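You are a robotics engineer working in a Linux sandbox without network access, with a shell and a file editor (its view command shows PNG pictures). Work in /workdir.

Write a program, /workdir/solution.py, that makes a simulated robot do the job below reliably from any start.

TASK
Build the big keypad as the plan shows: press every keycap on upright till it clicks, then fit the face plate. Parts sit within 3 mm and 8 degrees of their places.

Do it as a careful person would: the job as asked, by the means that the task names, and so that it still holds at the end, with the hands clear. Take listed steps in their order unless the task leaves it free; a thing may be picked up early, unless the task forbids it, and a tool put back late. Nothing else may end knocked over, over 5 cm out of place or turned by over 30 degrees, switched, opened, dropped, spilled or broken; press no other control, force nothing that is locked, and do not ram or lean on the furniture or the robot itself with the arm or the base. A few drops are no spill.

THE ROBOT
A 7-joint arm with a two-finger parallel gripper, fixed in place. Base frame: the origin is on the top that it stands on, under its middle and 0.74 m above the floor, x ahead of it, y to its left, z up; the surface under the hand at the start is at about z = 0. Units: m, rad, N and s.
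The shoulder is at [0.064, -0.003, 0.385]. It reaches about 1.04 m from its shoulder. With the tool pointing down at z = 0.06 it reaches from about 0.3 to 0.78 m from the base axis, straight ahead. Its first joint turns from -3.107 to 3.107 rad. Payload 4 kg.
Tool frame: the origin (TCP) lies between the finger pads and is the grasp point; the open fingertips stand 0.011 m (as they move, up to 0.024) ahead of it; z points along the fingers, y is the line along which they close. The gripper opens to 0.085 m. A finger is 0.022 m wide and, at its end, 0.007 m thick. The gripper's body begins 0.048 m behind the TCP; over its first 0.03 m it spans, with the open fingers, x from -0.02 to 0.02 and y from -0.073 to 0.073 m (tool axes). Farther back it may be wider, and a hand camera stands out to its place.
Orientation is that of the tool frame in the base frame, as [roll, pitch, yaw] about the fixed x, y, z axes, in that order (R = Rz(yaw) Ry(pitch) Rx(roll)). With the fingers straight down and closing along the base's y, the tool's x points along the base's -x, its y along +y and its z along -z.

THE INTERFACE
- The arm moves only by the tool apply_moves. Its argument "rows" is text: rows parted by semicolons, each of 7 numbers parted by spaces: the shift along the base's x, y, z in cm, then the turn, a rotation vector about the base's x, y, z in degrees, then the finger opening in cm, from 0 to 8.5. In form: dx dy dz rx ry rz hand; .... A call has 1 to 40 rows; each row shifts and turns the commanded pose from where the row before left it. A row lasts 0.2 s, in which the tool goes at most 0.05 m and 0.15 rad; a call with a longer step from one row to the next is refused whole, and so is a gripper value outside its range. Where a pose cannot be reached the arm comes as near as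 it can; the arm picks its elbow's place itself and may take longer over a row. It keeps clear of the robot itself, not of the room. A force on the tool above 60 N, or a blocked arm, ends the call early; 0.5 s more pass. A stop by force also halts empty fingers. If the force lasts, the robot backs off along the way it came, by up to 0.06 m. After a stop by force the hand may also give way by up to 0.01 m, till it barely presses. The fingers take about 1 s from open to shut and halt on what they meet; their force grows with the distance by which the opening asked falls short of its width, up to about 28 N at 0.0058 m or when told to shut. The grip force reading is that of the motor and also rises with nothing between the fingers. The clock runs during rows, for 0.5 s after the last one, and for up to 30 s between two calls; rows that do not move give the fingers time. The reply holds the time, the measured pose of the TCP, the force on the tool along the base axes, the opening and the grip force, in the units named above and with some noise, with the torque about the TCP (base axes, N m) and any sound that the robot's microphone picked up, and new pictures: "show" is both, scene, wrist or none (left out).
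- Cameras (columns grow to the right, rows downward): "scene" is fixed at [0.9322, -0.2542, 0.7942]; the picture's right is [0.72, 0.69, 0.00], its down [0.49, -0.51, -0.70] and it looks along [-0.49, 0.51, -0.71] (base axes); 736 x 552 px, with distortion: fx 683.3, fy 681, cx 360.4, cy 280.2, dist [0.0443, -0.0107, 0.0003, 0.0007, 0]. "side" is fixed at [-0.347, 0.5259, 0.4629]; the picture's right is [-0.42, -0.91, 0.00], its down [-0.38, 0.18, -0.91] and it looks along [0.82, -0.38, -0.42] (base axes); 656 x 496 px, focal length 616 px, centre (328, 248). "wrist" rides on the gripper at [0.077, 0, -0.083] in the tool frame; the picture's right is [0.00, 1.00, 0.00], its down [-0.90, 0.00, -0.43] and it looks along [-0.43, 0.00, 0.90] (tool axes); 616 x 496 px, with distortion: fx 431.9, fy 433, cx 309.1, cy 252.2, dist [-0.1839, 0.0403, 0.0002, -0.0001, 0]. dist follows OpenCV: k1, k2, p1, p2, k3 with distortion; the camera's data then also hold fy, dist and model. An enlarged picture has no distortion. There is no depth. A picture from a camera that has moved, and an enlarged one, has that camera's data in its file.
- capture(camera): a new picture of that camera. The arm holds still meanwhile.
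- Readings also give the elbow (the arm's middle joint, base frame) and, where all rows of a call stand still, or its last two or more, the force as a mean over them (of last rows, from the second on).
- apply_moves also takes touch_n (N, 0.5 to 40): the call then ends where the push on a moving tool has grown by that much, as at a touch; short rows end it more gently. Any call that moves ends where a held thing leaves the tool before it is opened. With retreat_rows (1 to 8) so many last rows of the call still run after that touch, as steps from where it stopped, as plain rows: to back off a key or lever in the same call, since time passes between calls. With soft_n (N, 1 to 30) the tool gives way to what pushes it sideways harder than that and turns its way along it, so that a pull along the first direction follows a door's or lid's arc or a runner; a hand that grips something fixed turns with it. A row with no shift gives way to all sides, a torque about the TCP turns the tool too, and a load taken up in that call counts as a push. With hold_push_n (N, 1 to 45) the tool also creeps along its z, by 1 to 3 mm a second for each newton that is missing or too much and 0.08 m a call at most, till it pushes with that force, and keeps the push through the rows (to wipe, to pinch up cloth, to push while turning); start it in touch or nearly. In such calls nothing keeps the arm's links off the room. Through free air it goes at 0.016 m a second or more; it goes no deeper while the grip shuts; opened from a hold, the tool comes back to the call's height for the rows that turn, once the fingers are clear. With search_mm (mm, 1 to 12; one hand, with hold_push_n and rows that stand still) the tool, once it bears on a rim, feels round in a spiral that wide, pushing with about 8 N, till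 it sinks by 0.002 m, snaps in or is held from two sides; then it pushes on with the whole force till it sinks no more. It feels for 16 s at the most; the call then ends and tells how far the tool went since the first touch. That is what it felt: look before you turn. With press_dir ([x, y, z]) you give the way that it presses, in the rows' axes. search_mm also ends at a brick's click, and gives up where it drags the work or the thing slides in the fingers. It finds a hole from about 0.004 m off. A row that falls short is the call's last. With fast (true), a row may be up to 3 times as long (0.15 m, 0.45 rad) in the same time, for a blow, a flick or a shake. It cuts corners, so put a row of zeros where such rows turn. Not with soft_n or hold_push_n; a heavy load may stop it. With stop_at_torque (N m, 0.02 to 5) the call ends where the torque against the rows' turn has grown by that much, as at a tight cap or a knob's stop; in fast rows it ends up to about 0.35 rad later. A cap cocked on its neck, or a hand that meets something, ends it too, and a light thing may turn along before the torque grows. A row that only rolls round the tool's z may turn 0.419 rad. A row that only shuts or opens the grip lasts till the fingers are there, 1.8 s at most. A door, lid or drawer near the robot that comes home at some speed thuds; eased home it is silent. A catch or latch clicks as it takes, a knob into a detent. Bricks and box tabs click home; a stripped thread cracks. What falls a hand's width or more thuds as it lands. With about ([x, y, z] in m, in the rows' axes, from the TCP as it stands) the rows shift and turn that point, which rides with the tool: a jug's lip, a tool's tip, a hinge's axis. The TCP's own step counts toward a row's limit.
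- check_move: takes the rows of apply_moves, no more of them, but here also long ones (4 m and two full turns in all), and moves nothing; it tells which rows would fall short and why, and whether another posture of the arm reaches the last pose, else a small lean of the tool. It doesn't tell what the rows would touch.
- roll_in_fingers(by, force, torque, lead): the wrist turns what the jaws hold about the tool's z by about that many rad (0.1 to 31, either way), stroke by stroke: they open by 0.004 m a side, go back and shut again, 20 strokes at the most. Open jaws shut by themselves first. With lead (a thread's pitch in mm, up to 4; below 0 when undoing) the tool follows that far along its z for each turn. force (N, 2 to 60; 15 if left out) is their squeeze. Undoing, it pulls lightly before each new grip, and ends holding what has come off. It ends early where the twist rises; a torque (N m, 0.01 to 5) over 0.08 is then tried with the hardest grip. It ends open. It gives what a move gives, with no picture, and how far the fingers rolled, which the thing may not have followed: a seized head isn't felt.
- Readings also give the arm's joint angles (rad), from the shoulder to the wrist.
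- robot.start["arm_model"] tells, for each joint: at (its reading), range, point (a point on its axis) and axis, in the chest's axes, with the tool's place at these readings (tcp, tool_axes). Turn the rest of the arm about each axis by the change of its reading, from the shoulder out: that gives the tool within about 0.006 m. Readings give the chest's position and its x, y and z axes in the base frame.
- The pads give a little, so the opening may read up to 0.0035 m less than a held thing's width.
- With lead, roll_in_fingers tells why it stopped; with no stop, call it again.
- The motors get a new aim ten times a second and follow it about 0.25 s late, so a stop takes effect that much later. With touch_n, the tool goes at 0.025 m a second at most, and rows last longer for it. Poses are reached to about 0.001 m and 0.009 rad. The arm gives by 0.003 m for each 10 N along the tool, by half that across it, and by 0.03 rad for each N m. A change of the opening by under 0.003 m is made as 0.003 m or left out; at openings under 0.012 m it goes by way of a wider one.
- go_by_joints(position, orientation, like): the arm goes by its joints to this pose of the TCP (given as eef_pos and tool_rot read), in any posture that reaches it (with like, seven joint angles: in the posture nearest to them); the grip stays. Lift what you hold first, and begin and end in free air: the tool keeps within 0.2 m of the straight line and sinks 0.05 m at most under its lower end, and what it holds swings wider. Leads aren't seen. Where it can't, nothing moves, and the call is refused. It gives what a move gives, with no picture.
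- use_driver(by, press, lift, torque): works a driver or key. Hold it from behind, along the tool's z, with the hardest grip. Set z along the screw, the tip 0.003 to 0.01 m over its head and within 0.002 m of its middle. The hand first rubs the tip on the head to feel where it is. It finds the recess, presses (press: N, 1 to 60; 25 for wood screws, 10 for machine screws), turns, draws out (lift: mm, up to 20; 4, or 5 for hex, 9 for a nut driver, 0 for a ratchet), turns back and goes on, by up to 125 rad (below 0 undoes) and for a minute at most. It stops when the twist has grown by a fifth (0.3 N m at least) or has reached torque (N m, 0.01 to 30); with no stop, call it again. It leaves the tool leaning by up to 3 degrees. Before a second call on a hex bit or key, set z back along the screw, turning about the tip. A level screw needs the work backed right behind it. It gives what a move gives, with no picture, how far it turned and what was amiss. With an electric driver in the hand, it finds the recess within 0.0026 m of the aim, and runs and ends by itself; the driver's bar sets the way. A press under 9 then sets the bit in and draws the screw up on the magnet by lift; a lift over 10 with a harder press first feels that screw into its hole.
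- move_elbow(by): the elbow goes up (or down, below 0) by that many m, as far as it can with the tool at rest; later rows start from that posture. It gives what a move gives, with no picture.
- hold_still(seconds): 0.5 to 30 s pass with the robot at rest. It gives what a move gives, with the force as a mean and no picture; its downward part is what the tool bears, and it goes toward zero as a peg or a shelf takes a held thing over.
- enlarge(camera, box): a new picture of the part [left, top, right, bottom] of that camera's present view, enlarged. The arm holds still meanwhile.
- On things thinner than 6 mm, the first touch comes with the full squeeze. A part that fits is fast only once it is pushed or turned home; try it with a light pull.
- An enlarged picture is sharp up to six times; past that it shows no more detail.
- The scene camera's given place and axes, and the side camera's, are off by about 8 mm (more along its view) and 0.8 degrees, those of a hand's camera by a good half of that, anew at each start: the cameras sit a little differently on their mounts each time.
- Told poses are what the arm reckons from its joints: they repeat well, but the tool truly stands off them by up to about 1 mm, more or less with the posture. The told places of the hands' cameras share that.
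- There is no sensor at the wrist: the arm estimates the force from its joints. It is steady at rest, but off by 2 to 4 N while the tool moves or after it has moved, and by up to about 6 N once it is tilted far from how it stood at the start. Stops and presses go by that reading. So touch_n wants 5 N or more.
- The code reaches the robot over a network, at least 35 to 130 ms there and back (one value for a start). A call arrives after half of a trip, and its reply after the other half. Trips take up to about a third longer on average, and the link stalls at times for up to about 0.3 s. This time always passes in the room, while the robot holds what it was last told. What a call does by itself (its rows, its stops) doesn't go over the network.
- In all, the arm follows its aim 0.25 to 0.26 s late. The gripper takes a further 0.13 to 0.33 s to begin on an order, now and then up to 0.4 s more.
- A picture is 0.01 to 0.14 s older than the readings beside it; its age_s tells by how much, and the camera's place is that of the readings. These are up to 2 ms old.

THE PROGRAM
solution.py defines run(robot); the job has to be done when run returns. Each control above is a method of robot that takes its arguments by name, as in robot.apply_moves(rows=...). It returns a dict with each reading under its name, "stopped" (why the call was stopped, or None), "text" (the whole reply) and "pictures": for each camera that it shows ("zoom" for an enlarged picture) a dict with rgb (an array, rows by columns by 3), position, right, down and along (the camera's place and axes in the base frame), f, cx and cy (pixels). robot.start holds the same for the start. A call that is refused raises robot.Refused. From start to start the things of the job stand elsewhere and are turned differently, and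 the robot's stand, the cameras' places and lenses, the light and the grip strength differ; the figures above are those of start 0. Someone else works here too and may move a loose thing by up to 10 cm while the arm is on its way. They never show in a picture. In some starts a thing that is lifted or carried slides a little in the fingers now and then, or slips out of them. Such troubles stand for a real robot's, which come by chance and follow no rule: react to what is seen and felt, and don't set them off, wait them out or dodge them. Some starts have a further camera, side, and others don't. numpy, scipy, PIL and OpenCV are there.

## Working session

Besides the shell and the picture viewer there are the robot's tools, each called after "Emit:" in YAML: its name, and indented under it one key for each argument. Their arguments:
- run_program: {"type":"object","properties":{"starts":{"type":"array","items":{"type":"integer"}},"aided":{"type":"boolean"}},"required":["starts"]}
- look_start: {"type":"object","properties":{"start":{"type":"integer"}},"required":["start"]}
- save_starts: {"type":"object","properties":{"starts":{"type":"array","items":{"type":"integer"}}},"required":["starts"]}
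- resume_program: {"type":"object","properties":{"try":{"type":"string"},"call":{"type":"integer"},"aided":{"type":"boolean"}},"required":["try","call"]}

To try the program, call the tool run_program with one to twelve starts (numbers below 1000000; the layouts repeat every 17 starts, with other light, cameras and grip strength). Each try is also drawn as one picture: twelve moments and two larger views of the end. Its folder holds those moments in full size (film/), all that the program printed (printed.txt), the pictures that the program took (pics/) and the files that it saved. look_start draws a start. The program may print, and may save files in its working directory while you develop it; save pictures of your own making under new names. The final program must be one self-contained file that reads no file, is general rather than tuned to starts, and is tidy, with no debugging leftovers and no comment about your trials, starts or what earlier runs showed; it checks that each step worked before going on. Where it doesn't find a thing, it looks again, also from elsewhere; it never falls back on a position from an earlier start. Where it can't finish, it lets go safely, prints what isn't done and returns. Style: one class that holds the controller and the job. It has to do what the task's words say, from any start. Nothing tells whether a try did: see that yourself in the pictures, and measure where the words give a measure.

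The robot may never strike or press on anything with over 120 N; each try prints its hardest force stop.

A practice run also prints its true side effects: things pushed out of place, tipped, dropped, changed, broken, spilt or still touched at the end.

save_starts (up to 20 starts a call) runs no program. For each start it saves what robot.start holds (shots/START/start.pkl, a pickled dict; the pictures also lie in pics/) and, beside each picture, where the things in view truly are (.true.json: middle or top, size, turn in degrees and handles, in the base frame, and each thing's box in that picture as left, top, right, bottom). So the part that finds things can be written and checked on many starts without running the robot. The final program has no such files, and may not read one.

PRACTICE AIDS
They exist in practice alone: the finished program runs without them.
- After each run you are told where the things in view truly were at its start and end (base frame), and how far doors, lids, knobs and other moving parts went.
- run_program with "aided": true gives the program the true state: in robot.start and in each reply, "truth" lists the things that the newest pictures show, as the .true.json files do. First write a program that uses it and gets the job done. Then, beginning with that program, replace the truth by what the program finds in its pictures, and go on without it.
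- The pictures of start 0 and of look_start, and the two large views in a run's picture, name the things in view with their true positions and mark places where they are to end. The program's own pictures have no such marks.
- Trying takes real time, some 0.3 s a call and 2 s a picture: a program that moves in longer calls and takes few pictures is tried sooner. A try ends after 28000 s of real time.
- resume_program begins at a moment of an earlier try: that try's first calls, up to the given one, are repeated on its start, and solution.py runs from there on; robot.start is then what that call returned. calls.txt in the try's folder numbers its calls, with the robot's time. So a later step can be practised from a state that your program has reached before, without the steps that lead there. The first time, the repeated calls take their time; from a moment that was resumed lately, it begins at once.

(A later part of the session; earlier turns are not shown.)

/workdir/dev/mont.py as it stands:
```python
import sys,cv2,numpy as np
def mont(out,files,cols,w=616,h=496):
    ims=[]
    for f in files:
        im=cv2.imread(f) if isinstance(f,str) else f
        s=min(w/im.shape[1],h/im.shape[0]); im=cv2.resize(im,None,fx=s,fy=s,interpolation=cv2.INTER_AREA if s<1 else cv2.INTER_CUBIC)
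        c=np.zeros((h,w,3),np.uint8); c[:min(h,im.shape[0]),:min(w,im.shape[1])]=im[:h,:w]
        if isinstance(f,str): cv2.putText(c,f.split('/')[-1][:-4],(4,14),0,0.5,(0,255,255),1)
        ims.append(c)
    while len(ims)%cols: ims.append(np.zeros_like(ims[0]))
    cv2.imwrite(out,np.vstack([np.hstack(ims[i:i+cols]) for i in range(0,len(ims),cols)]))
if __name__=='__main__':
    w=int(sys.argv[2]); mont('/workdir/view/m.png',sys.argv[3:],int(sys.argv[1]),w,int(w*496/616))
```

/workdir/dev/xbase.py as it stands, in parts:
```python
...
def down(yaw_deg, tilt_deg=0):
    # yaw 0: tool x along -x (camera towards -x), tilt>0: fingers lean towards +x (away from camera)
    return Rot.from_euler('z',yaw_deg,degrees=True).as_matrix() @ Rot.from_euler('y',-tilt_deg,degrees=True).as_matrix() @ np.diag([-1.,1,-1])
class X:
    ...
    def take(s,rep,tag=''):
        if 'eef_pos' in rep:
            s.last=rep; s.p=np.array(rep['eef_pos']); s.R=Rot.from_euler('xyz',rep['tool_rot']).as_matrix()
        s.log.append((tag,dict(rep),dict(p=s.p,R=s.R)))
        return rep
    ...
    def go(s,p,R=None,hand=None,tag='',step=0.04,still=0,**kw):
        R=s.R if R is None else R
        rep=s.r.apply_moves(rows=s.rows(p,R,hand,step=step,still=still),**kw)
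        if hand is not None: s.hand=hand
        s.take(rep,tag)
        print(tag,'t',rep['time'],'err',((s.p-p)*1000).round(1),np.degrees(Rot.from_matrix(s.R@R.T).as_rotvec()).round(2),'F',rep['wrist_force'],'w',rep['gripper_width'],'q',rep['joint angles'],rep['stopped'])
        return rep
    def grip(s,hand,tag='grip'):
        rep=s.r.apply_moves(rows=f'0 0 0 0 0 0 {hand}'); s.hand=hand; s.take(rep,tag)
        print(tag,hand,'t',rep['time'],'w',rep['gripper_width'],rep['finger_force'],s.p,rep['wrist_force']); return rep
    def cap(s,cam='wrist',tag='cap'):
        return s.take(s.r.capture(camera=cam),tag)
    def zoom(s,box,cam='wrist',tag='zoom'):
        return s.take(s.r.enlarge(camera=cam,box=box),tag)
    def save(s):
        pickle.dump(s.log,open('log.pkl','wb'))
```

View /workdir/view/m.png

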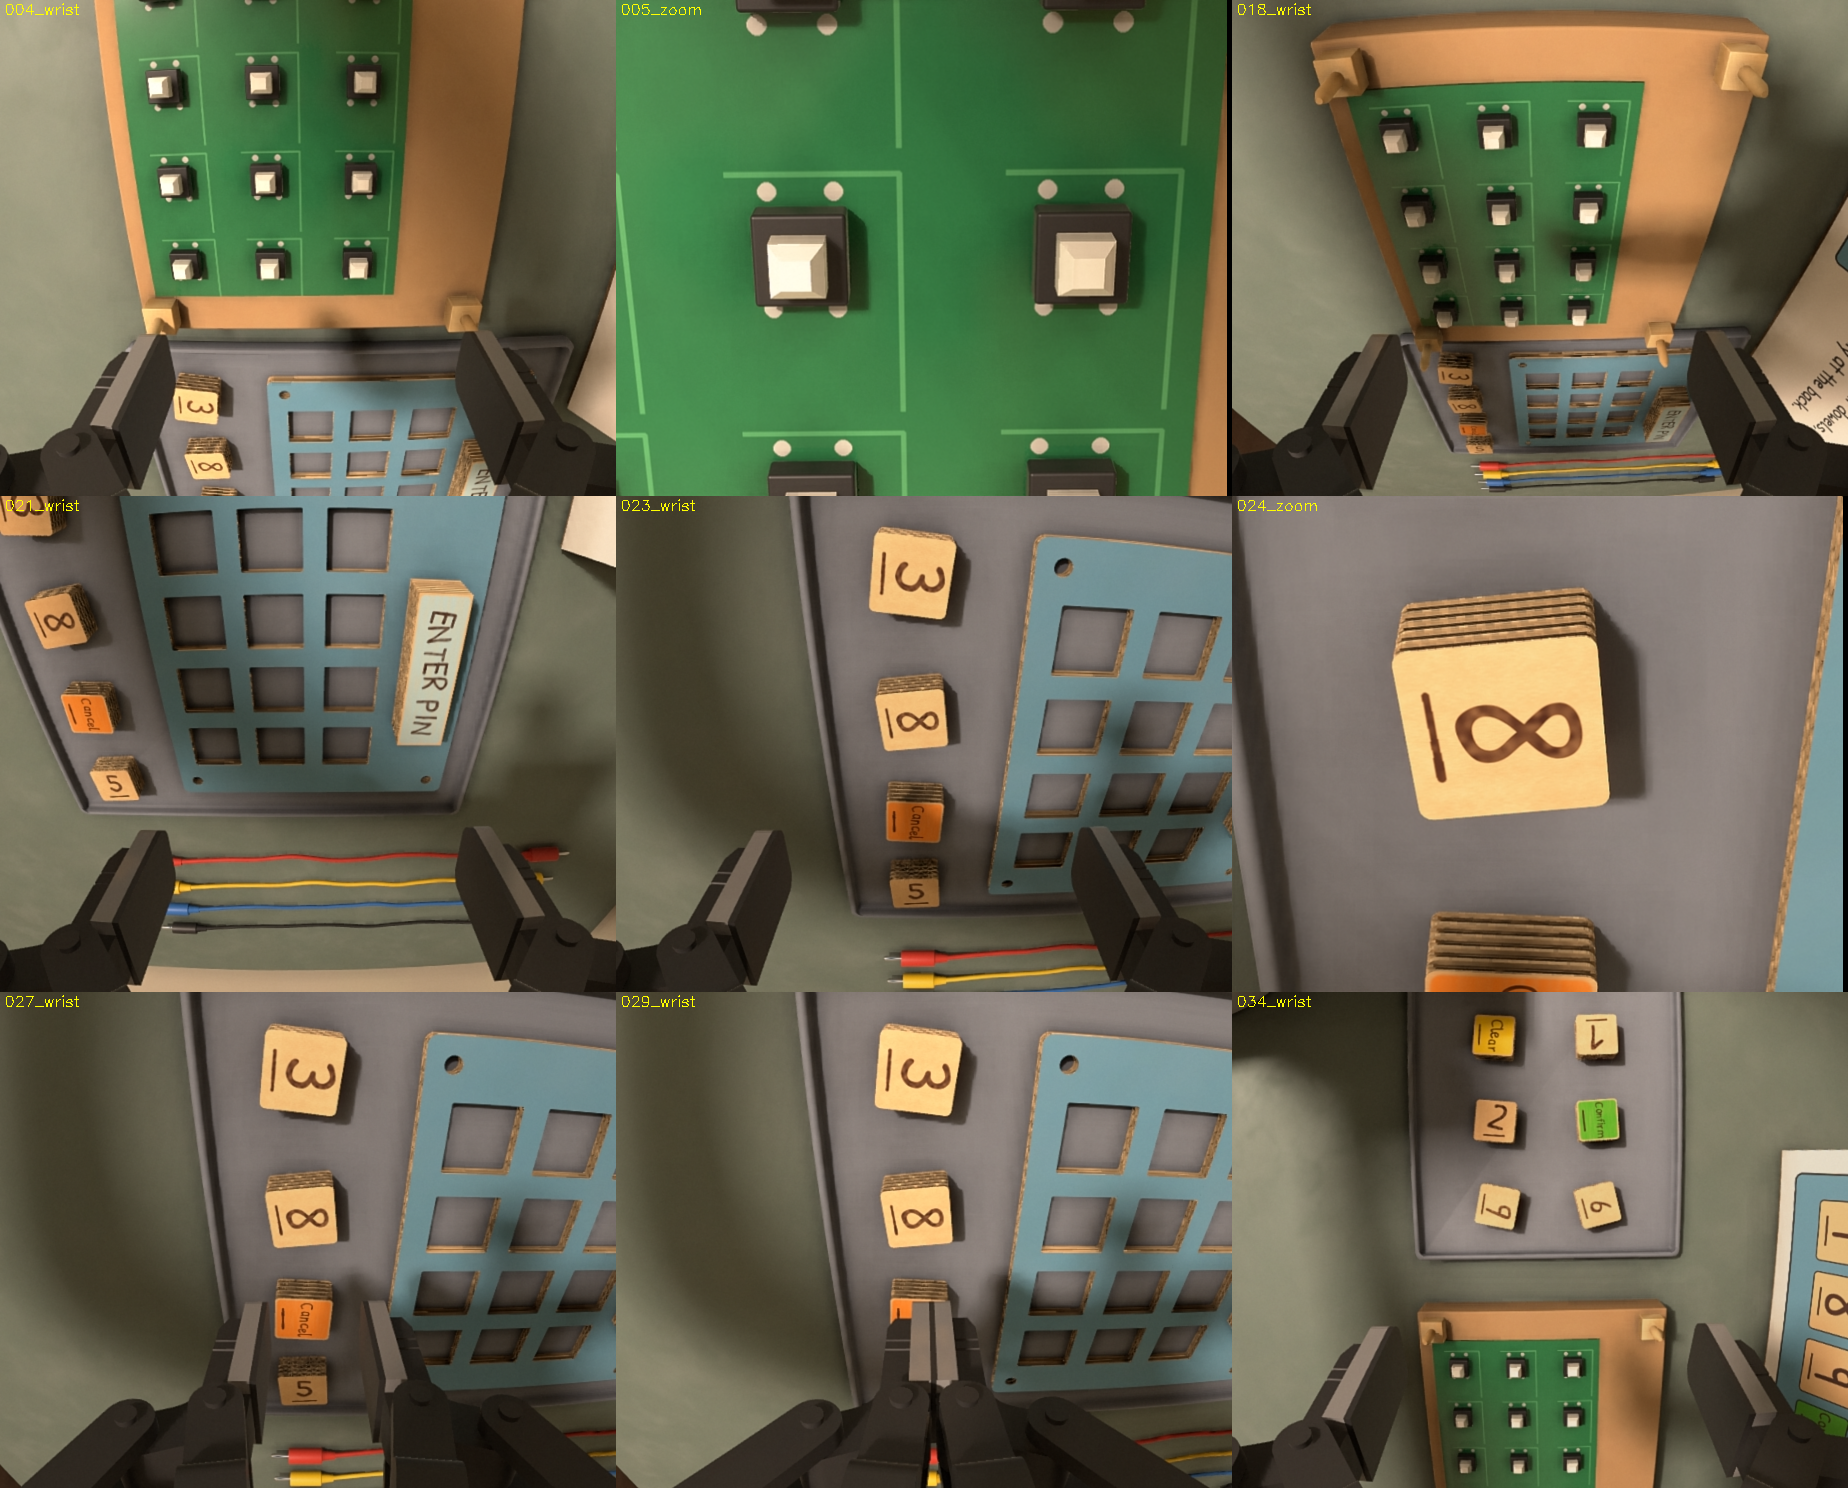

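```bash
cd /workdir; cat > dev/geo.py <<'EOF'
import numpy as np, cv2, pickle
from scipy.spatial.transform import Rotation as Rot
from scipy.optimize import least_squares
class Cam:
    def __init__(s,pic,corr=np.zeros(6)):
        s.pic=pic; s.rgb=pic['rgb']
        R=np.column_stack([pic['right'],pic['down'],pic['along']]); U,_,V=np.linalg.svd(R); R=U@V
        s.p=np.array(pic['position'])+R@corr[:3]; s.R=R@Rot.from_rotvec(corr[3:]).as_matrix()
        s.K=np.array([[pic['f'],0,pic['cx']],[0,pic.get('fy',pic['f']),pic['cy']],[0,0,1.]])
        s.d=np.array(pic.get('dist',np.zeros(5)),float)
    def proj(s,P):
        P=np.asarray(P,float); c=(P-s.p)@s.R; x=c[...,0]/c[...,2]; y=c[...,1]/c[...,2]; r=x*x+y*y
        k1,k2,p1,p2,k3=s.d; g=1+r*(k1+r*(k2+r*k3))
        u=x*g+2*p1*x*y+p2*(r+2*x*x); v=y*g+p1*(r+2*y*y)+2*p2*x*y
        return np.stack([u*s.K[0,0]+s.K[0,2],v*s.K[1,1]+s.K[1,2]],-1)
    def ray(s,uv):
        n=cv2.undistortPointsIter(np.asarray(uv,float).reshape(-1,1,2),s.K,s.d,None,None,(3,30,1e-9)).reshape(-1,2)
        return np.c_[n,np.ones(len(n))]@s.R.T
    def plane(s,uv,z):
        r=s.ray(uv); return s.p+r*((z-s.p[2])/r[:,2])[:,None]
    def top(s,c,half,z,res,yaw=0):
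        hx,hy=(half,half) if np.isscalar(half) else half
        X,Y=np.meshgrid(np.arange(-hx,hx+1e-9,res),np.arange(hy,-hy-1e-9,-res))
        P=np.stack([c[0]+np.cos(yaw)*X-np.sin(yaw)*Y,c[1]+np.sin(yaw)*X+np.cos(yaw)*Y,np.full_like(X,z)],-1); uv=s.proj(P).astype(np.float32)
        return cv2.remap(s.rgb,uv[...,0],uv[...,1],cv2.INTER_CUBIC)
def load(run):
    return pickle.load(open(f'/workdir/runs/{run}/log.pkl','rb'))
EOF
cat > dev/a1.py <<'EOF'
from geo import *
L=load('003_start0')
for tag,rep,st in L:
    for c in ('wrist','zoom'):
        p=rep.get('pictures',{}).get(c) or (rep.get(c) if tag=='start' else None)
        if p is None: continue
        C=Cam(p); print(tag,c,(st['R'].T@(C.p-st['p'])*1000).round(1),np.degrees(Rot.from_matrix(st['R'].T@C.R).as_euler('xyz')).round(2), p['age_s'])
pics=[rep['pictures']['wrist'] for tag,rep,st in L if tag=='cap' and 'wrist' in rep['pictures']]
ims=[Cam(p).top((0.45,0.27),(0.125,0.11),0.030,0.0005)[...,::-1] for p in pics[:7]]+[Cam(pics[7]).top((0.712,0.33),(0.125,0.11),0.008,0.0005)[...,::-1]]
from mont import mont
mont('/workdir/view/m.png',ims,4,480,424)
EOF
cd dev; python3 a1.py
```

```text
start wrist [ 77.2  -0.3 -83.4] [-2.547e+01  8.000e-02  8.999e+01] 0.09
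cap wrist [ 77.4  -0.4 -83.1] [-25.58   0.    89.94] 0.098
cap wrist [ 77.4  -0.3 -83. ] [-2.543e+01 -2.000e-02  8.994e+01] 0.102
zoom zoom [ 77.4  -0.4 -82.8] [-2.544e+01 -1.000e-02  8.994e+01] 0.102
zoom zoom [ 77.4  -0.5 -82.8] [-2.544e+01 -1.000e-02  8.994e+01] 0.09
cap wrist [ 77.2   0.4 -83.3] [-2.549e+01  3.000e-02  8.997e+01] 0.096
cap wrist [ 77.2  -0.1 -83. ] [-2.546e+01  7.000e-02  8.994e+01] 0.09
cap wrist [ 76.7  -0.4 -83.3] [-25.51   0.    89.88] 0.092
cap wrist [ 77.3  -0.4 -83.3] [-2.551e+01  6.000e-02  9.000e+01] 0.11
cap wrist [ 76.8   0.1 -83.4] [-2.543e+01  1.000e-02  8.994e+01] 0.117
cap wrist [ 77.1   0.  -83.4] [-2.567e+01  3.000e-02  9.001e+01] 0.09
cap wrist [ 76.8  -0.3 -83.3] [-2.553e+01  5.000e-02  8.992e+01] 0.105
zoom zoom [ 76.7  -0.4 -83.3] [-2.554e+01  5.000e-02  8.993e+01] 0.115
cap wrist [ 76.9  -0.2 -83.4] [-2.546e+01  1.000e-02  8.997e+01] 0.095
cap wrist [ 77.1  -0.2 -83.5] [-2.545e+01  1.000e-02  8.996e+01] 0.101
cap wrist [ 77.    0.1 -83.1] [-2.544e+01 -1.000e-02  8.997e+01] 0.117
```

View /workdir/view/m.png

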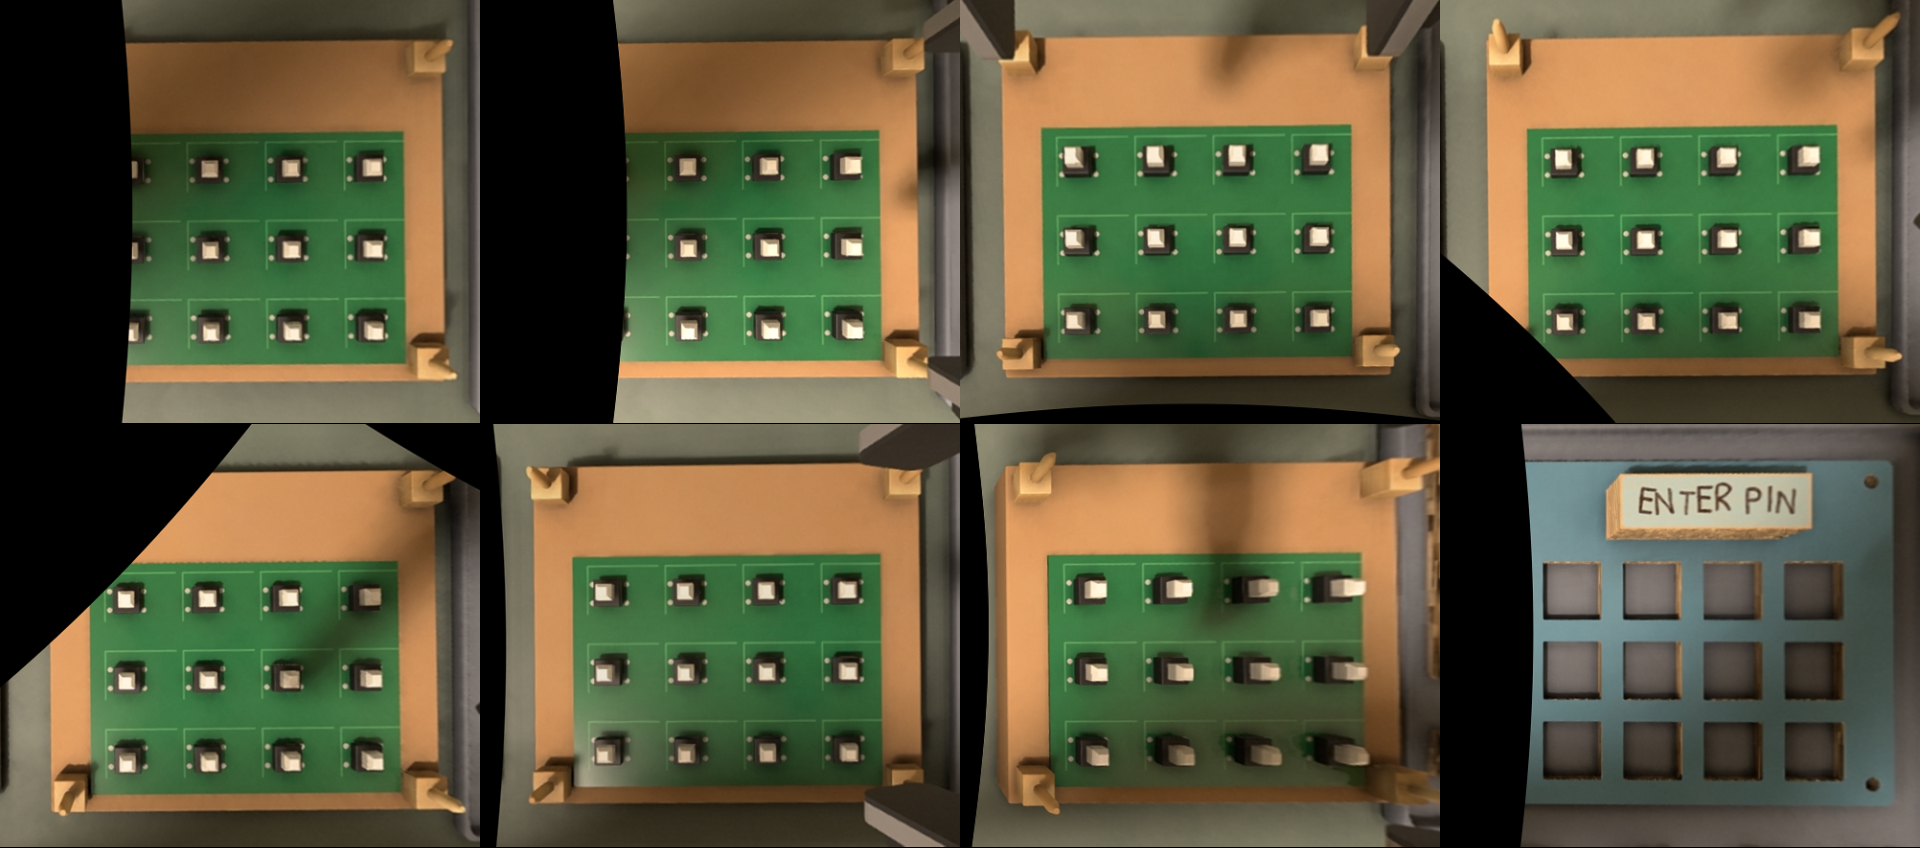

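```bash
cd /workdir; cat >> dev/xbase.py <<'EOF'
class Kin:
    def __init__(s,start):
        m=start['arm_model']; s.at=np.array(m['at']); s.pt=np.array(m['point'])+start['chest position']; s.ax=np.array(m['axis']); s.ax/=np.linalg.norm(s.ax,axis=1)[:,None]
        s.tcp=np.array(m['tcp'])+start['chest position']; s.T=np.array(m['tool_axes']).T; s.rng=np.array(m['range'])
    def fk(s,q):
        R=np.eye(3); t=np.zeros(3); P=[];A=[]
        for i in range(7):
            P.append(R@s.pt[i]+t); A.append(R@s.ax[i])
            r=Rot.from_rotvec(s.ax[i]*(q[i]-s.at[i])).as_matrix()
            t=t+R@(s.pt[i]-r@s.pt[i]); R=R@r
        return R@s.tcp+t,R@s.T,np.array(P),np.array(A)
    def ik(s,p,R):
        az=np.arctan2(p[1],p[0]-0.06); cam=np.arctan2(R[1,0],R[0,0])
        q=np.array([az,0.7,0,1.5,0,0.9,(cam-az+np.pi)%(2*np.pi)-np.pi])
        for it in range(60):
            a,B,P,A=s.fk(q); e=np.r_[p-a,Rot.from_matrix(R@B.T).as_rotvec()]
            J=np.vstack([np.cross(A,a-P).T,A.T]); J[:,2]=0
            q=q+np.clip(J.T@np.linalg.solve(J@J.T+1e-4*np.eye(6),e),-.3,.3)
            if np.abs(e).max()<1e-4: return q
        return None
def joints(x,k,p,R,tag='gj'):
    q=k.ik(np.array(p),R)
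    rep=x.r.go_by_joints(position=list(map(float,p)),orientation=Rot.from_matrix(R).as_euler('xyz').tolist(),like=q.tolist()); x.take(rep,tag)
    print(tag,'t',rep['time'],'err',((x.p-p)*1000).round(1),np.degrees(Rot.from_matrix(x.R@R.T).as_rotvec()).round(2),'like',q.round(2),'q',rep['joint angles'],rep['stopped'])
    x.cp=np.array(p,float); x.cR=R
def goc(x,p,R=None,**kw):
    R=x.cR if R is None else R
    x.p,x.R=x.cp,x.cR
    rep=x.go(p,R,**kw); x.cp=np.array(p,float); x.cR=R
    return rep
def aim(target,dist,yaw,tilt):
    R=down(yaw,tilt); look=R@np.array([-0.43,0,0.903]); cam=np.array(target)-look*dist
    return cam-R@np.array([0.077,0,-0.083]),R
EOF
cat > dev/e2.py <<'EOF'
def zoomat(x,P,half,tag='zoom'):
    c=x.R.T@(np.array(P)-x.p)-[0.077,0,-0.083]; c=np.array([c[1],c@[-0.903,0,-0.43],c@[-0.43,0,0.903]]); n=c[:2]/c[2]; n=n*(1-0.184*(n@n))
    u,v=n*432+[309,252]
    x.zoom([int(max(0,u-half)),int(max(0,v-half*.8)),int(min(616,u+half)),int(min(496,v+half*.8))],tag=tag)
def run(robot):
    x=X(robot); k=Kin(robot.start)
    try:
        joints(x,k,[0.45,0.2,0.25],down(-140))
        B=[0.45,0.252,0.03]
        for yaw,tilt in [(-180,-10),(-270,-10),(-180,15),(-90,-10),(0,-10),(-45,10),(-135,-25)]:
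            p,R=aim(B,0.21,yaw,tilt)
            w=Rot.from_matrix(R@x.cR.T).as_rotvec()
            goc(x,p,R,tag=f'v{yaw}'); x.take(robot.hold_still(seconds=0.5)); print('   settled',((x.p-p)*1000).round(1),np.degrees(Rot.from_matrix(x.R@R.T).as_rotvec()).round(2)); x.cap(tag='cal')
            zoomat(x,[0.429,0.252,0.035],50,'zs')
        # oblique views
        p,R=aim([0.40,0.21,0.04],0.20,0-90,25); goc(x,p+[0,0,0.01],R,tag='obl'); x.cap(tag='cal'); zoomat(x,[0.387,0.21,0.035],50,'zo'); zoomat(x,[0.358,0.195,0.04],60,'zd'); zoomat(x,[0.358,0.345,0.04],50,'zd')
        goc(x,[0.45,0.22,0.2],down(-140),tag='mid')
        p,R=aim([0.18,0.275,0.02],0.28,-120,-10); goc(x,p,R,tag='tray'); x.cap(tag='tray')
        for P in [(0.09,0.239),(0.15,0.239),(0.21,0.239),(0.27,0.239),(0.09,0.311),(0.15,0.311),(0.21,0.311),(0.27,0.311)]:
            zoomat(x,[*P,0.019],50,'zk')
        goc(x,[0.45,0.22,0.2],down(-160),tag='mid')
        p,R=aim([0.70,0.29,0.01],0.30,-160,-25); goc(x,p,R,tag='tray2'); x.cap(tag='tray2')
        for P in [(0.621,0.195),(0.681,0.194),(0.741,0.194),(0.801,0.193)]:
            zoomat(x,[*P,0.019],50,'zk')
        zoomat(x,[0.712,0.33,0.008],200,'zp')
        x.cap('scene')
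    finally: x.save()
EOF
cat dev/xbase.py dev/e2.py > solution.py; cd dev; python3 -c "
from xbase import *
s=pickle.load(open('../shots/0/start.pkl','rb')); k=Kin(s)
print(k.fk(s['joint angles'])[:2])
print(k.fk([0,0,0,0,0,0,0])[0].round(4),k.fk([0,0,0,0,0,0,0])[2].round(4),k.fk([0,0,0,0,0,0,0])[3].round(2))
for a in [([0.70,0.29,0.01],0.30,-160,-25),([0.18,0.275,0.02],0.28,-120,-10),([0.40,0.21,0.04],0.20,0-90,25),([0.45,0.252,0.03],0.21,-180,15),([0.45,0.252,0.03],0.21,-270,-10)]:
    p,R=aim(*a); print(p,k.ik(p,R))
"
```

```text
(array([0.3310732 , 0.43577355, 0.25498537]), array([[-9.99999344e-01, -3.98298446e-04, -1.11018735e-03],
       [-3.98580387e-04,  9.99999919e-01,  2.89811347e-04],
       [ 1.11011179e-03,  2.90213688e-04, -9.99999382e-01]]))
[6.0000e-02 1.2000e-03 1.4294e+00] [[ 5.9900e-02 -1.0000e-04  2.5650e-01]
 [ 5.9900e-02 -5.5000e-03  3.8480e-01]
 [ 5.9900e-02 -1.1800e-02  5.9520e-01]
 [ 5.9900e-02 -5.5000e-03  8.0560e-01]
 [ 5.9900e-02  9.0000e-04  1.0140e+00]
 [ 5.9900e-02  1.1000e-03  1.1199e+00]
 [ 5.9900e-02  1.2000e-03  1.2874e+00]] [[ 0.  0.  1.]
 [ 0.  1.  0.]
 [-0. -0. -1.]
 [ 0.  1.  0.]
 [-0. -0. -1.]
 [-0.  1. -0.]
 [-0.  0. -1.]]
[0.66966487 0.27895892 0.20227138] [ 0.44630451  0.78530987  0.          1.47326759  0.09446984  0.4502032
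 -0.17301479]
[0.18662412 0.28647332 0.19479608] [ 1.17176144  0.3115515   0.          2.39980791  0.08478175  0.25787512
 -0.20440294]
[0.4        0.25940431 0.12465208] [0.85167332 0.8799264  0.         1.59860257 0.33177358 1.02561048
 0.49416562]
[0.49044469 0.252      0.12955438] [ 0.45641306  0.92360034  0.          1.37903219 -0.12970833  1.07849557
 -0.38103414]
[0.45       0.25741816 0.13731957] [ 0.67072752  0.78364662  0.          1.65934728  0.18786967  0.81657506
 -2.37820339]
```

Emit:
run_program:
  starts: [0]

```text
start 0: the program crashed; ended at 38 s after 34 calls; force stops 0; side effects: none; picture: runs/004_start0/film.png
truly, at the start (base frame, m): face plate middle [0.712, 0.33, 0.018], turned 0.0 degrees; number keycap middle [0.09, 0.239, 0.012], turned 8.0 degrees; clear keycap middle [0.15, 0.239, 0.012], turned -5.0 degrees; number keycap middle [0.21, 0.239, 0.012], turned 84.0 degrees; number keycap middle [0.27, 0.239, 0.012], turned -12.0 degrees; number keycap middle [0.09, 0.311, 0.012], turned -6.0 degrees; number keycap middle [0.15, 0.311, 0.012], turned -88.0 degrees; confirm keycap middle [0.21, 0.311, 0.012], turned 4.0 degrees; number keycap middle [0.27, 0.311, 0.012], turned 14.0 degrees; number keycap middle [0.621, 0.195, 0.012], turned -7.0 degrees; number keycap middle [0.681, 0.194, 0.012], turned 6.0 degrees; cancel keycap middle [0.741, 0.194, 0.012], turned -3.0 degrees; number keycap middle [0.801, 0.193, 0.012], turned 93.0 degrees; keypad plan middle [0.439, 0.555, 0.133], turned 0.0 degrees; switch board middle [0.45, 0.27, 0.029], turned 0.0 degrees; small keycap tray middle [0.18, 0.275, 0.006], turned 0.0 degrees
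truly, at the end (base frame, m): face plate middle [0.712, 0.33, 0.018], turned 0.0 degrees; number keycap middle [0.09, 0.239, 0.012], turned 8.0 degrees; clear keycap middle [0.15, 0.239, 0.012], turned -5.0 degrees; number keycap middle [0.21, 0.239, 0.012], turned 84.0 degrees; number keycap middle [0.27, 0.239, 0.012], turned -12.0 degrees; number keycap middle [0.09, 0.311, 0.012], turned -6.0 degrees; number keycap middle [0.15, 0.311, 0.012], turned -88.0 degrees; confirm keycap middle [0.21, 0.311, 0.012], turned 4.0 degrees; number keycap middle [0.27, 0.311, 0.012], turned 14.0 degrees; number keycap middle [0.621, 0.195, 0.012], turned -7.0 degrees; number keycap middle [0.681, 0.194, 0.012], turned 6.0 degrees; cancel keycap middle [0.741, 0.194, 0.012], turned -3.0 degrees; number keycap middle [0.801, 0.193, 0.012], turned 93.0 degrees; switch board middle [0.45, 0.27, 0.029], turned 0.0 degrees; small keycap tray middle [0.18, 0.275, 0.006], turned 0.0 degrees; keypad plan middle [0.439, 0.555, 0.133], turned 0.0 degrees
0.763, 1.682, -0.543, 0.906, -1.758] None
   settled [-0.8 -0.2  0.3] [-0.08 -0.09  0.  ]
v-180 t 16.8 err [-0.2  0.  -0.3] [-0.03  0.01  0.12] F [-0.3, -1.1, 0.9] w 0.0851 q [0.564, 0.925, 0.199, 1.388, -0.298, 1.101, -0.251] None
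   settled [-0.1  0.   0. ] [-0.03 -0.1   0.01]
v-90 t 21.4 err [ 0.1  0.4 -0.2] [ 0.08 -0.03  0.06] F [0.3, -0.4, 1.9] w 0.0851 q [0.244, 0.724, -0.312, 1.883, 0.106, 0.48, 1.007] None
   settled [0.1 0.7 0.1] [ 0.08 -0.09  0.05]
v0 t 25.9 err [-0.7  0.3 -0. ] [ 0.2  -0.09  0.06] F [2.1, -1.9, 1.3] w 0.0851 q [0.113, 0.939, -0.693, 1.585, 0.539, 0.977, 2.176] None
   settled [-0.6  0.1  0.2] [ 0.2  -0.09 -0.13]
v-45 t 29.3 err [-0.3  0.   0.6] [ 0.28 -0.24  0.05] F [0.4, -1.7, 1.7] w 0.0851 q [0.588, 0.745, -0.253, 1.826, 0.583, 0.661, 1.105] None
   settled [-0.5  0.3 -0.3] [ 0.21 -0.08  0.02]
v-135 t 33.9 err [-1.1 -0.3 -0.1] [0.16 0.1  0.01] F [0.9, -2.3, -0.6] w 0.0851 q [0.271, 0.661, -0.248, 2.323, -0.016, -0.241, 0.365] None
   settled [-1.1 -0.1 -0.1] [0.09 0.03 0.02]
obl t 37.6 err [-1.1  0.9  0.9] [ 0.08 -0.03  0.03] F [1.2, -1.4, 0.5] w 0.0851 q [0.913, 0.857, 0.098, 1.602, 0.248, 1.028, 0.569] None
Traceback (most recent call last):
  File "solution.py", line 85, in run
    p,R=aim([0.40,0.21,0.04],0.20,0-90,25); goc(x,p+[0,0,0.01],R,tag='obl'); x.cap(tag='cal'); zoomat(x,[0.387,0.21,0.035],50,'zo'); zoomat(x,[0.358,0.195,0.04],60,'zd'); zoomat(x,[0.358,0.345,0.04],50,'zd')
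                                                                                                                                                                           ~~~~~~^^^^^^^^^^^^^^^^^^^^^^^^^^^^^^
  File "solution.py", line 73, in zoomat
    x.zoom([int(max(0,u-half)),int(max(0,v-half*.8)),int(min(616,u+half)),int(min(496,v+half*.8))],tag=tag)
    ~~~~~~^^^^^^^^^^^^^^^^^^^^^^^^^^^^^^^^^^^^^^^^^^^^^^^^^^^^^^^^^^^^^^^^^^^^^^^^^^^^^^^^^^^^^^^^^^^^^^^^^
  File "solution.py", line 34, in zoom
    return s.take(s.r.enlarge(camera=cam,box=box),tag)
                  ~~~~~~~~~~~^^^^^^^^^^^^^^^^^^^^
Refused: -28 is not a number from 0 to 496
```

```bash
cd /workdir/runs/004_start0; head -8 printed.txt | cut -c1-250; cd pics; python3 /workdir/dev/mont.py 4 470 $(ls *zoom.png | tail -n +2)
```

```text
gj t 6.0 err [0.2 0.1 0. ] [ 0.   -0.15 -0.18] like [0.47 0.48 0.   1.77 0.   0.89 0.23] q [0.483, 0.48, 0.014, 1.775, -0.005, 0.885, 0.23] None
v-180 t 7.8 err [-0.1  0.   0.1] [-0.2  -0.08  0.19] F [0.5, -1.4, 1.7] w 0.0851 q [0.831, 0.674, 0.258, 1.963, -0.145, 0.382, -0.504] None
   settled [0.  0.  0.1] [-0.09  0.03  0.1 ]
v-270 t 12.3 err [-0.7 -0.3  0.1] [-0.2  -0.2  -0.03] F [0.6, -2.0, 0.3] w 0.0851 q [1.129, 0.897, 0.763, 1.682, -0.543, 0.906, -1.758] None
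   settled [-0.8 -0.2  0.3] [-0.08 -0.09  0.  ]
v-180 t 16.8 err [-0.2  0.  -0.3] [-0.03  0.01  0.12] F [-0.3, -1.1, 0.9] w 0.0851 q [0.564, 0.925, 0.199, 1.388, -0.298, 1.101, -0.251] None
   settled [-0.1  0.   0. ] [-0.03 -0.1   0.01]
v-90 t 21.4 err [ 0.1  0.4 -0.2] [ 0.08 -0.03  0.06] F [0.3, -0.4, 1.9] w 0.0851 q [0.244, 0.724, -0.312, 1.883, 0.106, 0.48, 1.007] None
```

View /workdir/view/m.png

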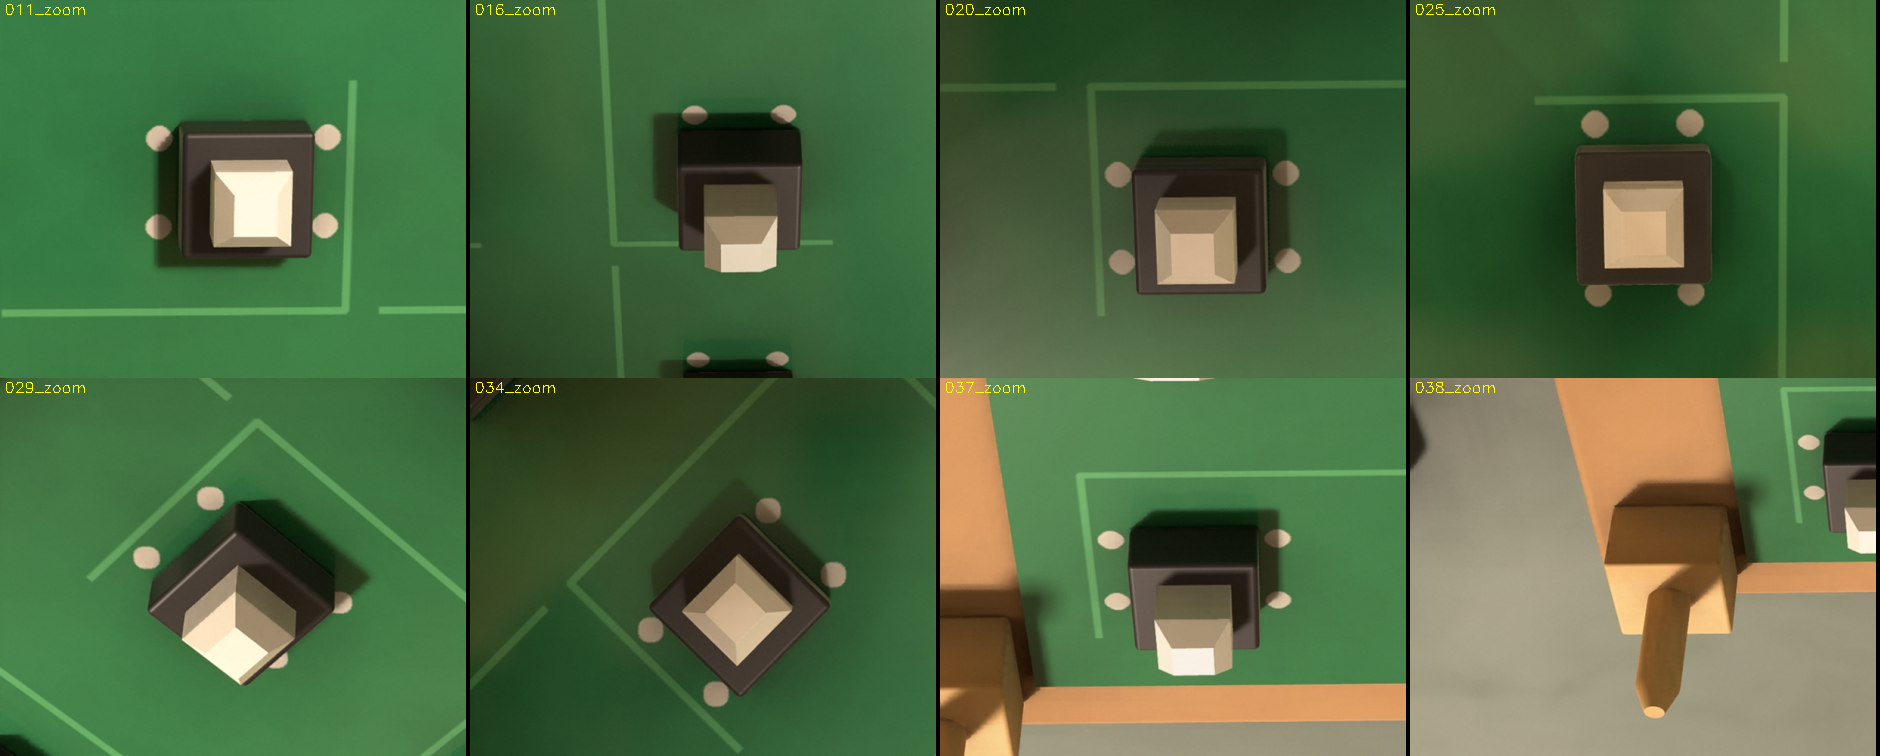

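```bash
cd /workdir/dev; cat >> geo.py <<'EOF'
from scipy import ndimage as ndi
def edges(cam,img,P,N,reach,blur=1.0):
    """P points, N outward dirs; img bright inside. returns found px, normals, strength"""
    T=np.cross(N,[0,0,1.]) if N.shape[1]==3 and N.ndim==2 else None
    return edges_t(cam,img,P,N,T,reach,blur)
def edges_t(cam,img,P,N,T,reach,blur=1.0):
    a=cam.proj(P); t=cam.proj(P+T*1e-4)-a; t/=np.linalg.norm(t,axis=1)[:,None]; n=np.c_[-t[:,1],t[:,0]]
    o=cam.proj(P+N*1e-4)-a; n*=np.sign((n*o).sum(1))[:,None]
    s=np.arange(-reach-3,reach+3.01,0.25)
    prof=0
    for k in (-1.5,0,1.5):
        uv=a[:,None]+n[:,None]*s[None,:,None]+t[:,None]*k
        prof=prof+ndi.map_coordinates(img,[uv[...,1],uv[...,0]],order=1,mode='nearest')/3
    g=-ndi.gaussian_filter1d(prof,blur*4,axis=1,order=1)*4
    g[:,np.abs(s)>reach]=-1
    i=g.argmax(1); r=np.arange(len(P)); y0,y1,y2=g[r,i-1],g[r,i],g[r,i+1]
    d=s[i]+0.25*np.clip((y0-y2)/(2*(y0-2*y1+y2)-1e-12),-1,1)
    h,w=img.shape; ok=(a[:,0]>reach+3)&(a[:,0]<w-reach-4)&(a[:,1]>reach+3)&(a[:,1]<h-reach-4)&(np.abs(d)<reach-0.3)
    return a+n*d[:,None],n,np.where(ok,y1,0)
def rect(hx,hy,step,margin=0.0):
    xs=np.linspace(-hx+margin,hx-margin,max(2,int(2*(hx-margin)/step)+1)); ys=np.linspace(-hy+margin,hy-margin,max(2,int(2*(hy-margin)/step)+1))
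    P=[(x,sg*hy,0) for sg in(-1,1) for x in xs]+[(sg*hx,y,0) for sg in(-1,1) for y in ys]
    N=[(0,sg,0) for sg in(-1,1) for x in xs]+[(sg,0,0) for sg in(-1,1) for y in ys]
    return np.array(P,float),np.array(N,float)
def Rz(a): return Rot.from_rotvec([0,0,a]).as_matrix()
EOF
cat > a2.py <<'EOF'
from geo import *
L=load('004_start0'); L3=load('003_start0')
pics=[rep['pictures']['wrist'] for tag,rep,st in L if tag=='cal']
pics+=[rep['pictures']['wrist'] for tag,rep,st in L3 if tag=='cap' and 'wrist' in rep['pictures']][:7]
P0,N0=rect(0.084,0.0615,0.004,0.006)
# params: corr6, x,y,z,yaw,hx,hy
th=np.r_[np.zeros(6),0.45,0.252,0.024,0,0.084,0.0615]
def model(th,cam):
    P=P0/[0.084,0.0615,1]*[th[10],th[11],1]; R=Rz(th[9]); P=P@R.T+th[6:9]; N=N0@R.T
    near=((cam.p-P)*N).sum(1)>0; P=P-np.outer(near,[0,0,0.0016])
    return P,N
for reach in (16,8,4,3):
    obs=[]
    for p in pics:
        c=Cam(p,th[:6]); f=p['rgb'].astype(float); img=-f[...,0]
        P,N=model(th,c); uv,n,s=edges(c,img,P,N,reach); obs.append((uv,n,s>8))
    def res(th,split=False):
        o=[]
        for p,(uv,n,ok) in zip(pics,obs):
            c=Cam(p,th[:6]); P,N=model(th,c); o.append(((c.proj(P)-uv)*n).sum(1)[ok])
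        return o if split else np.concatenate(o)
    th=least_squares(res,th,loss='cauchy',f_scale=reach/6,x_scale=0.001).x
    print(reach,(th*1000).round(2))
print([np.median(np.abs(r)).round(2) for r in res(th,True)])
# per-view pose residual
for p,(uv,n,ok) in zip(pics,obs):
    c=Cam(p,th[:6])
    def r1(d):
        t=th.copy(); t[6:10]+=d; P,N=model(t,c); return ((c.proj(P)-uv)*n).sum(1)[ok]
    o=least_squares(r1,np.zeros(4),loss='cauchy',f_scale=.3,x_scale=.001); print((o.x*1000).round(2),ok.sum(),np.median(np.abs(o.fun)).round(2))
np.save('th0.npy',th)
EOF
python3 a2.py
```

```text
16 [ -2.21  -0.58  -5.88   9.93   3.34  11.33 449.63 250.05  28.81  -0.64
  82.76  61.81]
8 [-2.1000e+00 -4.0000e-01 -5.9400e+00  1.0710e+01  2.7700e+00  1.0930e+01
  4.4967e+02  2.5005e+02  2.8690e+01 -5.4000e-01  8.2840e+01  6.1870e+01]
4 [-1.9500e+00 -4.6000e-01 -6.0200e+00  1.0490e+01  2.1500e+00  1.0380e+01
  4.4968e+02  2.5005e+02  2.8680e+01 -1.6000e-01  8.2860e+01  6.1890e+01]
3 [-1.8800e+00 -4.8000e-01 -6.0700e+00  1.0430e+01  1.8700e+00  1.0070e+01
  4.4967e+02  2.5006e+02  2.8680e+01  1.0000e-01  8.2870e+01  6.1900e+01]
[np.float64(0.34), np.float64(0.16), np.float64(0.15), np.float64(0.23), np.float64(0.37), np.float64(0.13), np.float64(0.14), np.float64(0.13), np.float64(0.97), np.float64(0.32), np.float64(0.13), np.float64(0.11), np.float64(0.13), np.float64(0.33), np.float64(0.28)]
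[-0.03  0.22  0.03  0.34] 112 0.06
[ 0.09 -0.06 -0.16 -0.11] 127 0.06
[ 0.3   0.02 -0.08 -0.03] 111 0.07
[ 0.18 -0.08  0.21  0.35] 115 0.06
[-0.15  0.21 -0.07 -0.18] 133 0.05
[ 0.14 -0.07 -0.05  0.88] 133 0.07
[-0.11  0.06  0.09  0.06] 125 0.05
[ 0.01 -0.    0.04 -0.16] 116 0.12
[-0.01 -0.64 -0.1  -0.08] 99 0.04
[-0.48 -0.   -0.39  0.3 ] 95 0.07
[-0.24 -0.03  0.06  0.05] 133 0.06
[-0.02  0.07 -0.09 -0.47] 129 0.04
[-0.03 -0.02  0.24  0.58] 122 0.05
[ 0.1  -0.28  0.33 -1.47] 120 0.08
[ 0.11  0.24 -0.13  0.14] 95 0.07
```

```bash
cd /workdir/dev; cat > a3.py <<'EOF'
from geo import *
L=load('004_start0'); th=np.load('th0.npy')
Z=[rep['pictures']['zoom'] for tag,rep,st in L if 'zoom' in rep.get('pictures',{})]
S=0.756
def px(p,x0,y0): return (np.array(p,float)-[x0,y0]+.5)/S-.5
c=Cam(Z[7],th[:6]); print(c.p)
# right of picture = -x when looking along -y
def fit(c,pts,fun,x0):
    o=least_squares(lambda v:(c.proj(fun(v))-pts).ravel(),x0,x_scale=.001); print((o.x*1000).round(2),np.abs(o.fun).max().round(1))
pts=px([(1171,647),(1215,647),(1216,674),(1172,675),(1155,619),(1231,619),(1157,586),(1231,585),(1130,568),(1259,568),(1132,526),(1257,526),(1158,668),(1233,669),(1133,649),(1258,649)],940,378)
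def fun(v):
    x,y,a,zt,b,zc,h,zh=v; zp=th[8]
    return np.array([(a,a,zt),(-a,a,zt),(-a,-a,zt),(a,-a,zt),(b,b,zc),(-b,b,zc),(b,b,zh),(-b,b,zh),(h,h,zh),(-h,h,zh),(h,h,zp),(-h,h,zp),(b,-b,zc),(-b,-b,zc),(h,-h,zh),(-h,-h,zh)])+[x,y,0]
print('x y top_half ztop half zchamfer housing_half zhousing'); fit(c,pts,fun,[.387,.21,.0025,.044,.004,.041,.007,.035])
c=Cam(Z[8],th[:6])
pts=px([(1606,565),(1733,565),(1621,634),(1732,633),(1616,507),(1724,505),(1654,712),(1636,686),(1679,687)],1410,378)
def fun(v):
    x,y,a,zt,zd,r,zc=v; zp=th[8]-.0016
    return np.array([(a,a,zt),(-a,a,zt),(a,-a,zt),(-a,-a,zt),(a,a,zp),(-a,a,zp),(0,0,zd),(r,0,zc),(-r,0,zc)])+[x,y,0]
print('x y half ztop zdowel r zcone'); fit(c,pts,fun,[.358,.195,.008,.04,.057,.003,.05])
EOF
python3 a3.py
```

```text
[0.39681725 0.36967671 0.18210682]
x y top_half ztop half zchamfer housing_half zhousing
[387.53 218.03  -0.91  51.05  -1.68  48.8   -3.51  42.47] 99.0
x y half ztop zdowel r zcone
[359.25 202.    -4.33  47.06  65.    -2.71  61.1 ] 72.9
```

```bash
cd /workdir/dev; sed -i 's/)\])+\[x,y,0\]/)])*[-1,1,1]+[x,y,0]/' a3.py; python3 a3.py
```

```text
[0.39681725 0.36967671 0.18210682]
x y top_half ztop half zchamfer housing_half zhousing
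[387.02 207.79   2.33  42.21   4.04  39.82   6.83  34.82] 5.2
x y half ztop zdowel r zcone
[357.17 190.21   8.01  37.67  56.86   2.9   52.69] 15.3
```

```bash
cd /workdir; cat >> dev/xbase.py <<'EOF'
def zoomat(x,P,half,tag='zoom'):
    c=x.R.T@(np.array(P)-x.p)-[0.077,0,-0.083]; c=np.array([c[1],c@[-0.903,0,-0.43],c@[-0.43,0,0.903]]); n=c[:2]/c[2]; n=n*(1-0.184*(n@n))
    u,v=n*432+[309,252]; u=np.clip(u,half,616-half); v=np.clip(v,half*.8,496-half*.8)
    x.zoom([int(max(0,u-half)),int(max(0,v-half*.8)),int(min(616,u+half)),int(min(496,v+half*.8))],tag=tag)
def brief(rep):
    t=[l for l in rep['text'].split('\n') if not l.startswith(('joint','elbow','chest','tool_rot'))]
    print('   ',' | '.join(t))
def keytruth(rep,near):
    T=[t for t in rep.get('truth',[]) if 'keycap' in t['name'] and 'tray' not in t['name']]
    t=min(T,key=lambda t:np.linalg.norm(np.array(t['centre'])[:2]-near[:2])); print('    truth',t['name'],t['centre'],t['yaw'],t['tilt'],t['foot_top_z'])
EOF
cat > dev/e3.py <<'EOF'
def pick(x,P,yaw):
    goc(x,[0.36,0.27,0.12],down(yaw),hand=4.4,tag='mid')
    goc(x,[*P,0.10],tag='over'); x.cap(tag='pre'); zoomat(x,[*P,0.019],60,'zk')
    goc(x,[*P,0.032],tag='down',step=0.02); x.cap(tag='at')
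    x.grip(0); zoomat(x,[*P,0.019],110,'held0')
    goc(x,[*P,0.10],tag='up',step=0.02)
def run(robot):
    x=X(robot); k=Kin(robot.start)
    try:
        joints(x,k,[0.45,0.2,0.25],down(-140))
        p,R=aim([0.18,0.275,0.02],0.28,-120,-10); goc(x,p,R,tag='tray'); x.cap(tag='tray')
        for P in [(0.09,0.239),(0.15,0.239),(0.21,0.239),(0.27,0.239),(0.09,0.311),(0.15,0.311),(0.21,0.311),(0.27,0.311)]:
            zoomat(x,[*P,0.019],50,'zk')
        goc(x,[0.45,0.22,0.2],down(-160),tag='mid')
        p,R=aim([0.70,0.29,0.01],0.30,-160,-25); goc(x,p,R,tag='tray2'); x.cap(tag='tray2')
        for P in [(0.621,0.195),(0.681,0.194),(0.741,0.194),(0.801,0.193)]:
            zoomat(x,[*P,0.019],50,'zk')
        zoomat(x,[0.712,0.33,0.008],200,'zp')
        # key 6: slow press, logging
        pick(x,(0.27,0.311),-180+14)
        S=np.array([0.4707,0.250])
        goc(x,[*S,0.10],down(-180),tag='hover'); x.cap(tag='hover'); zoomat(x,[*S,0.065],140,'hoverz')
        goc(x,[*S,0.074],tag='near',step=0.02)
        for i in range(22):
            r=goc(x,x.cp-[0,0,0.001],tag=f'z{x.cp[2]-0.001:.4f}',still=2); brief(r)
            if r['stopped'] or abs(r['wrist_force'][2])>50: break
        r=x.cap(tag='pressed'); keytruth(r,S)
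        goc(x,x.p+[0,0,0.0],tag='relax')
        x.grip(3.6); goc(x,[*S,0.12],tag='up'); r=x.cap(tag='after'); keytruth(r,S); zoomat(x,[*S,0.045],70,'zafter')
        # key 9: search with 2.5 mm offset
        pick(x,(0.27,0.239),-180-12)
        S=np.array([0.4707,0.208])
        goc(x,[*S,0.10],down(-180),tag='hover'); x.cap(tag='hover')
        goc(x,[S[0]+0.0025,S[1],0.074],tag='near',step=0.02)
        r=x.take(robot.apply_moves(rows='0 0 -0.2 0 0 0 0;'*9+'0 0 -0.2 0 0 0 0',touch_n=6)); brief(r)
        r=x.take(robot.apply_moves(rows='0 0 0 0 0 0 0;0 0 0 0 0 0 0',hold_push_n=25,search_mm=5)); brief(r)
        r=x.cap(tag='pressed'); keytruth(r,S)
        x.grip(3.6); x.cp=x.p.copy(); goc(x,[*S,0.12],tag='up'); r=x.cap(tag='after'); keytruth(r,S); zoomat(x,[*S,0.045],70,'zafter')
        x.grip(0); goc(x,[*S,0.082],tag='near')
        for i in range(22):
            r=goc(x,x.cp-[0,0,0.001],tag=f'z{x.cp[2]-0.001:.4f}',still=2); brief(r)
            if r['stopped'] or abs(r['wrist_force'][2])>40: break
        goc(x,[*S,0.12],tag='up'); r=x.cap(tag='after'); keytruth(r,S)
    finally: x.save()
EOF
cat dev/xbase.py dev/e3.py > solution.py
```

```text
(no output)
```

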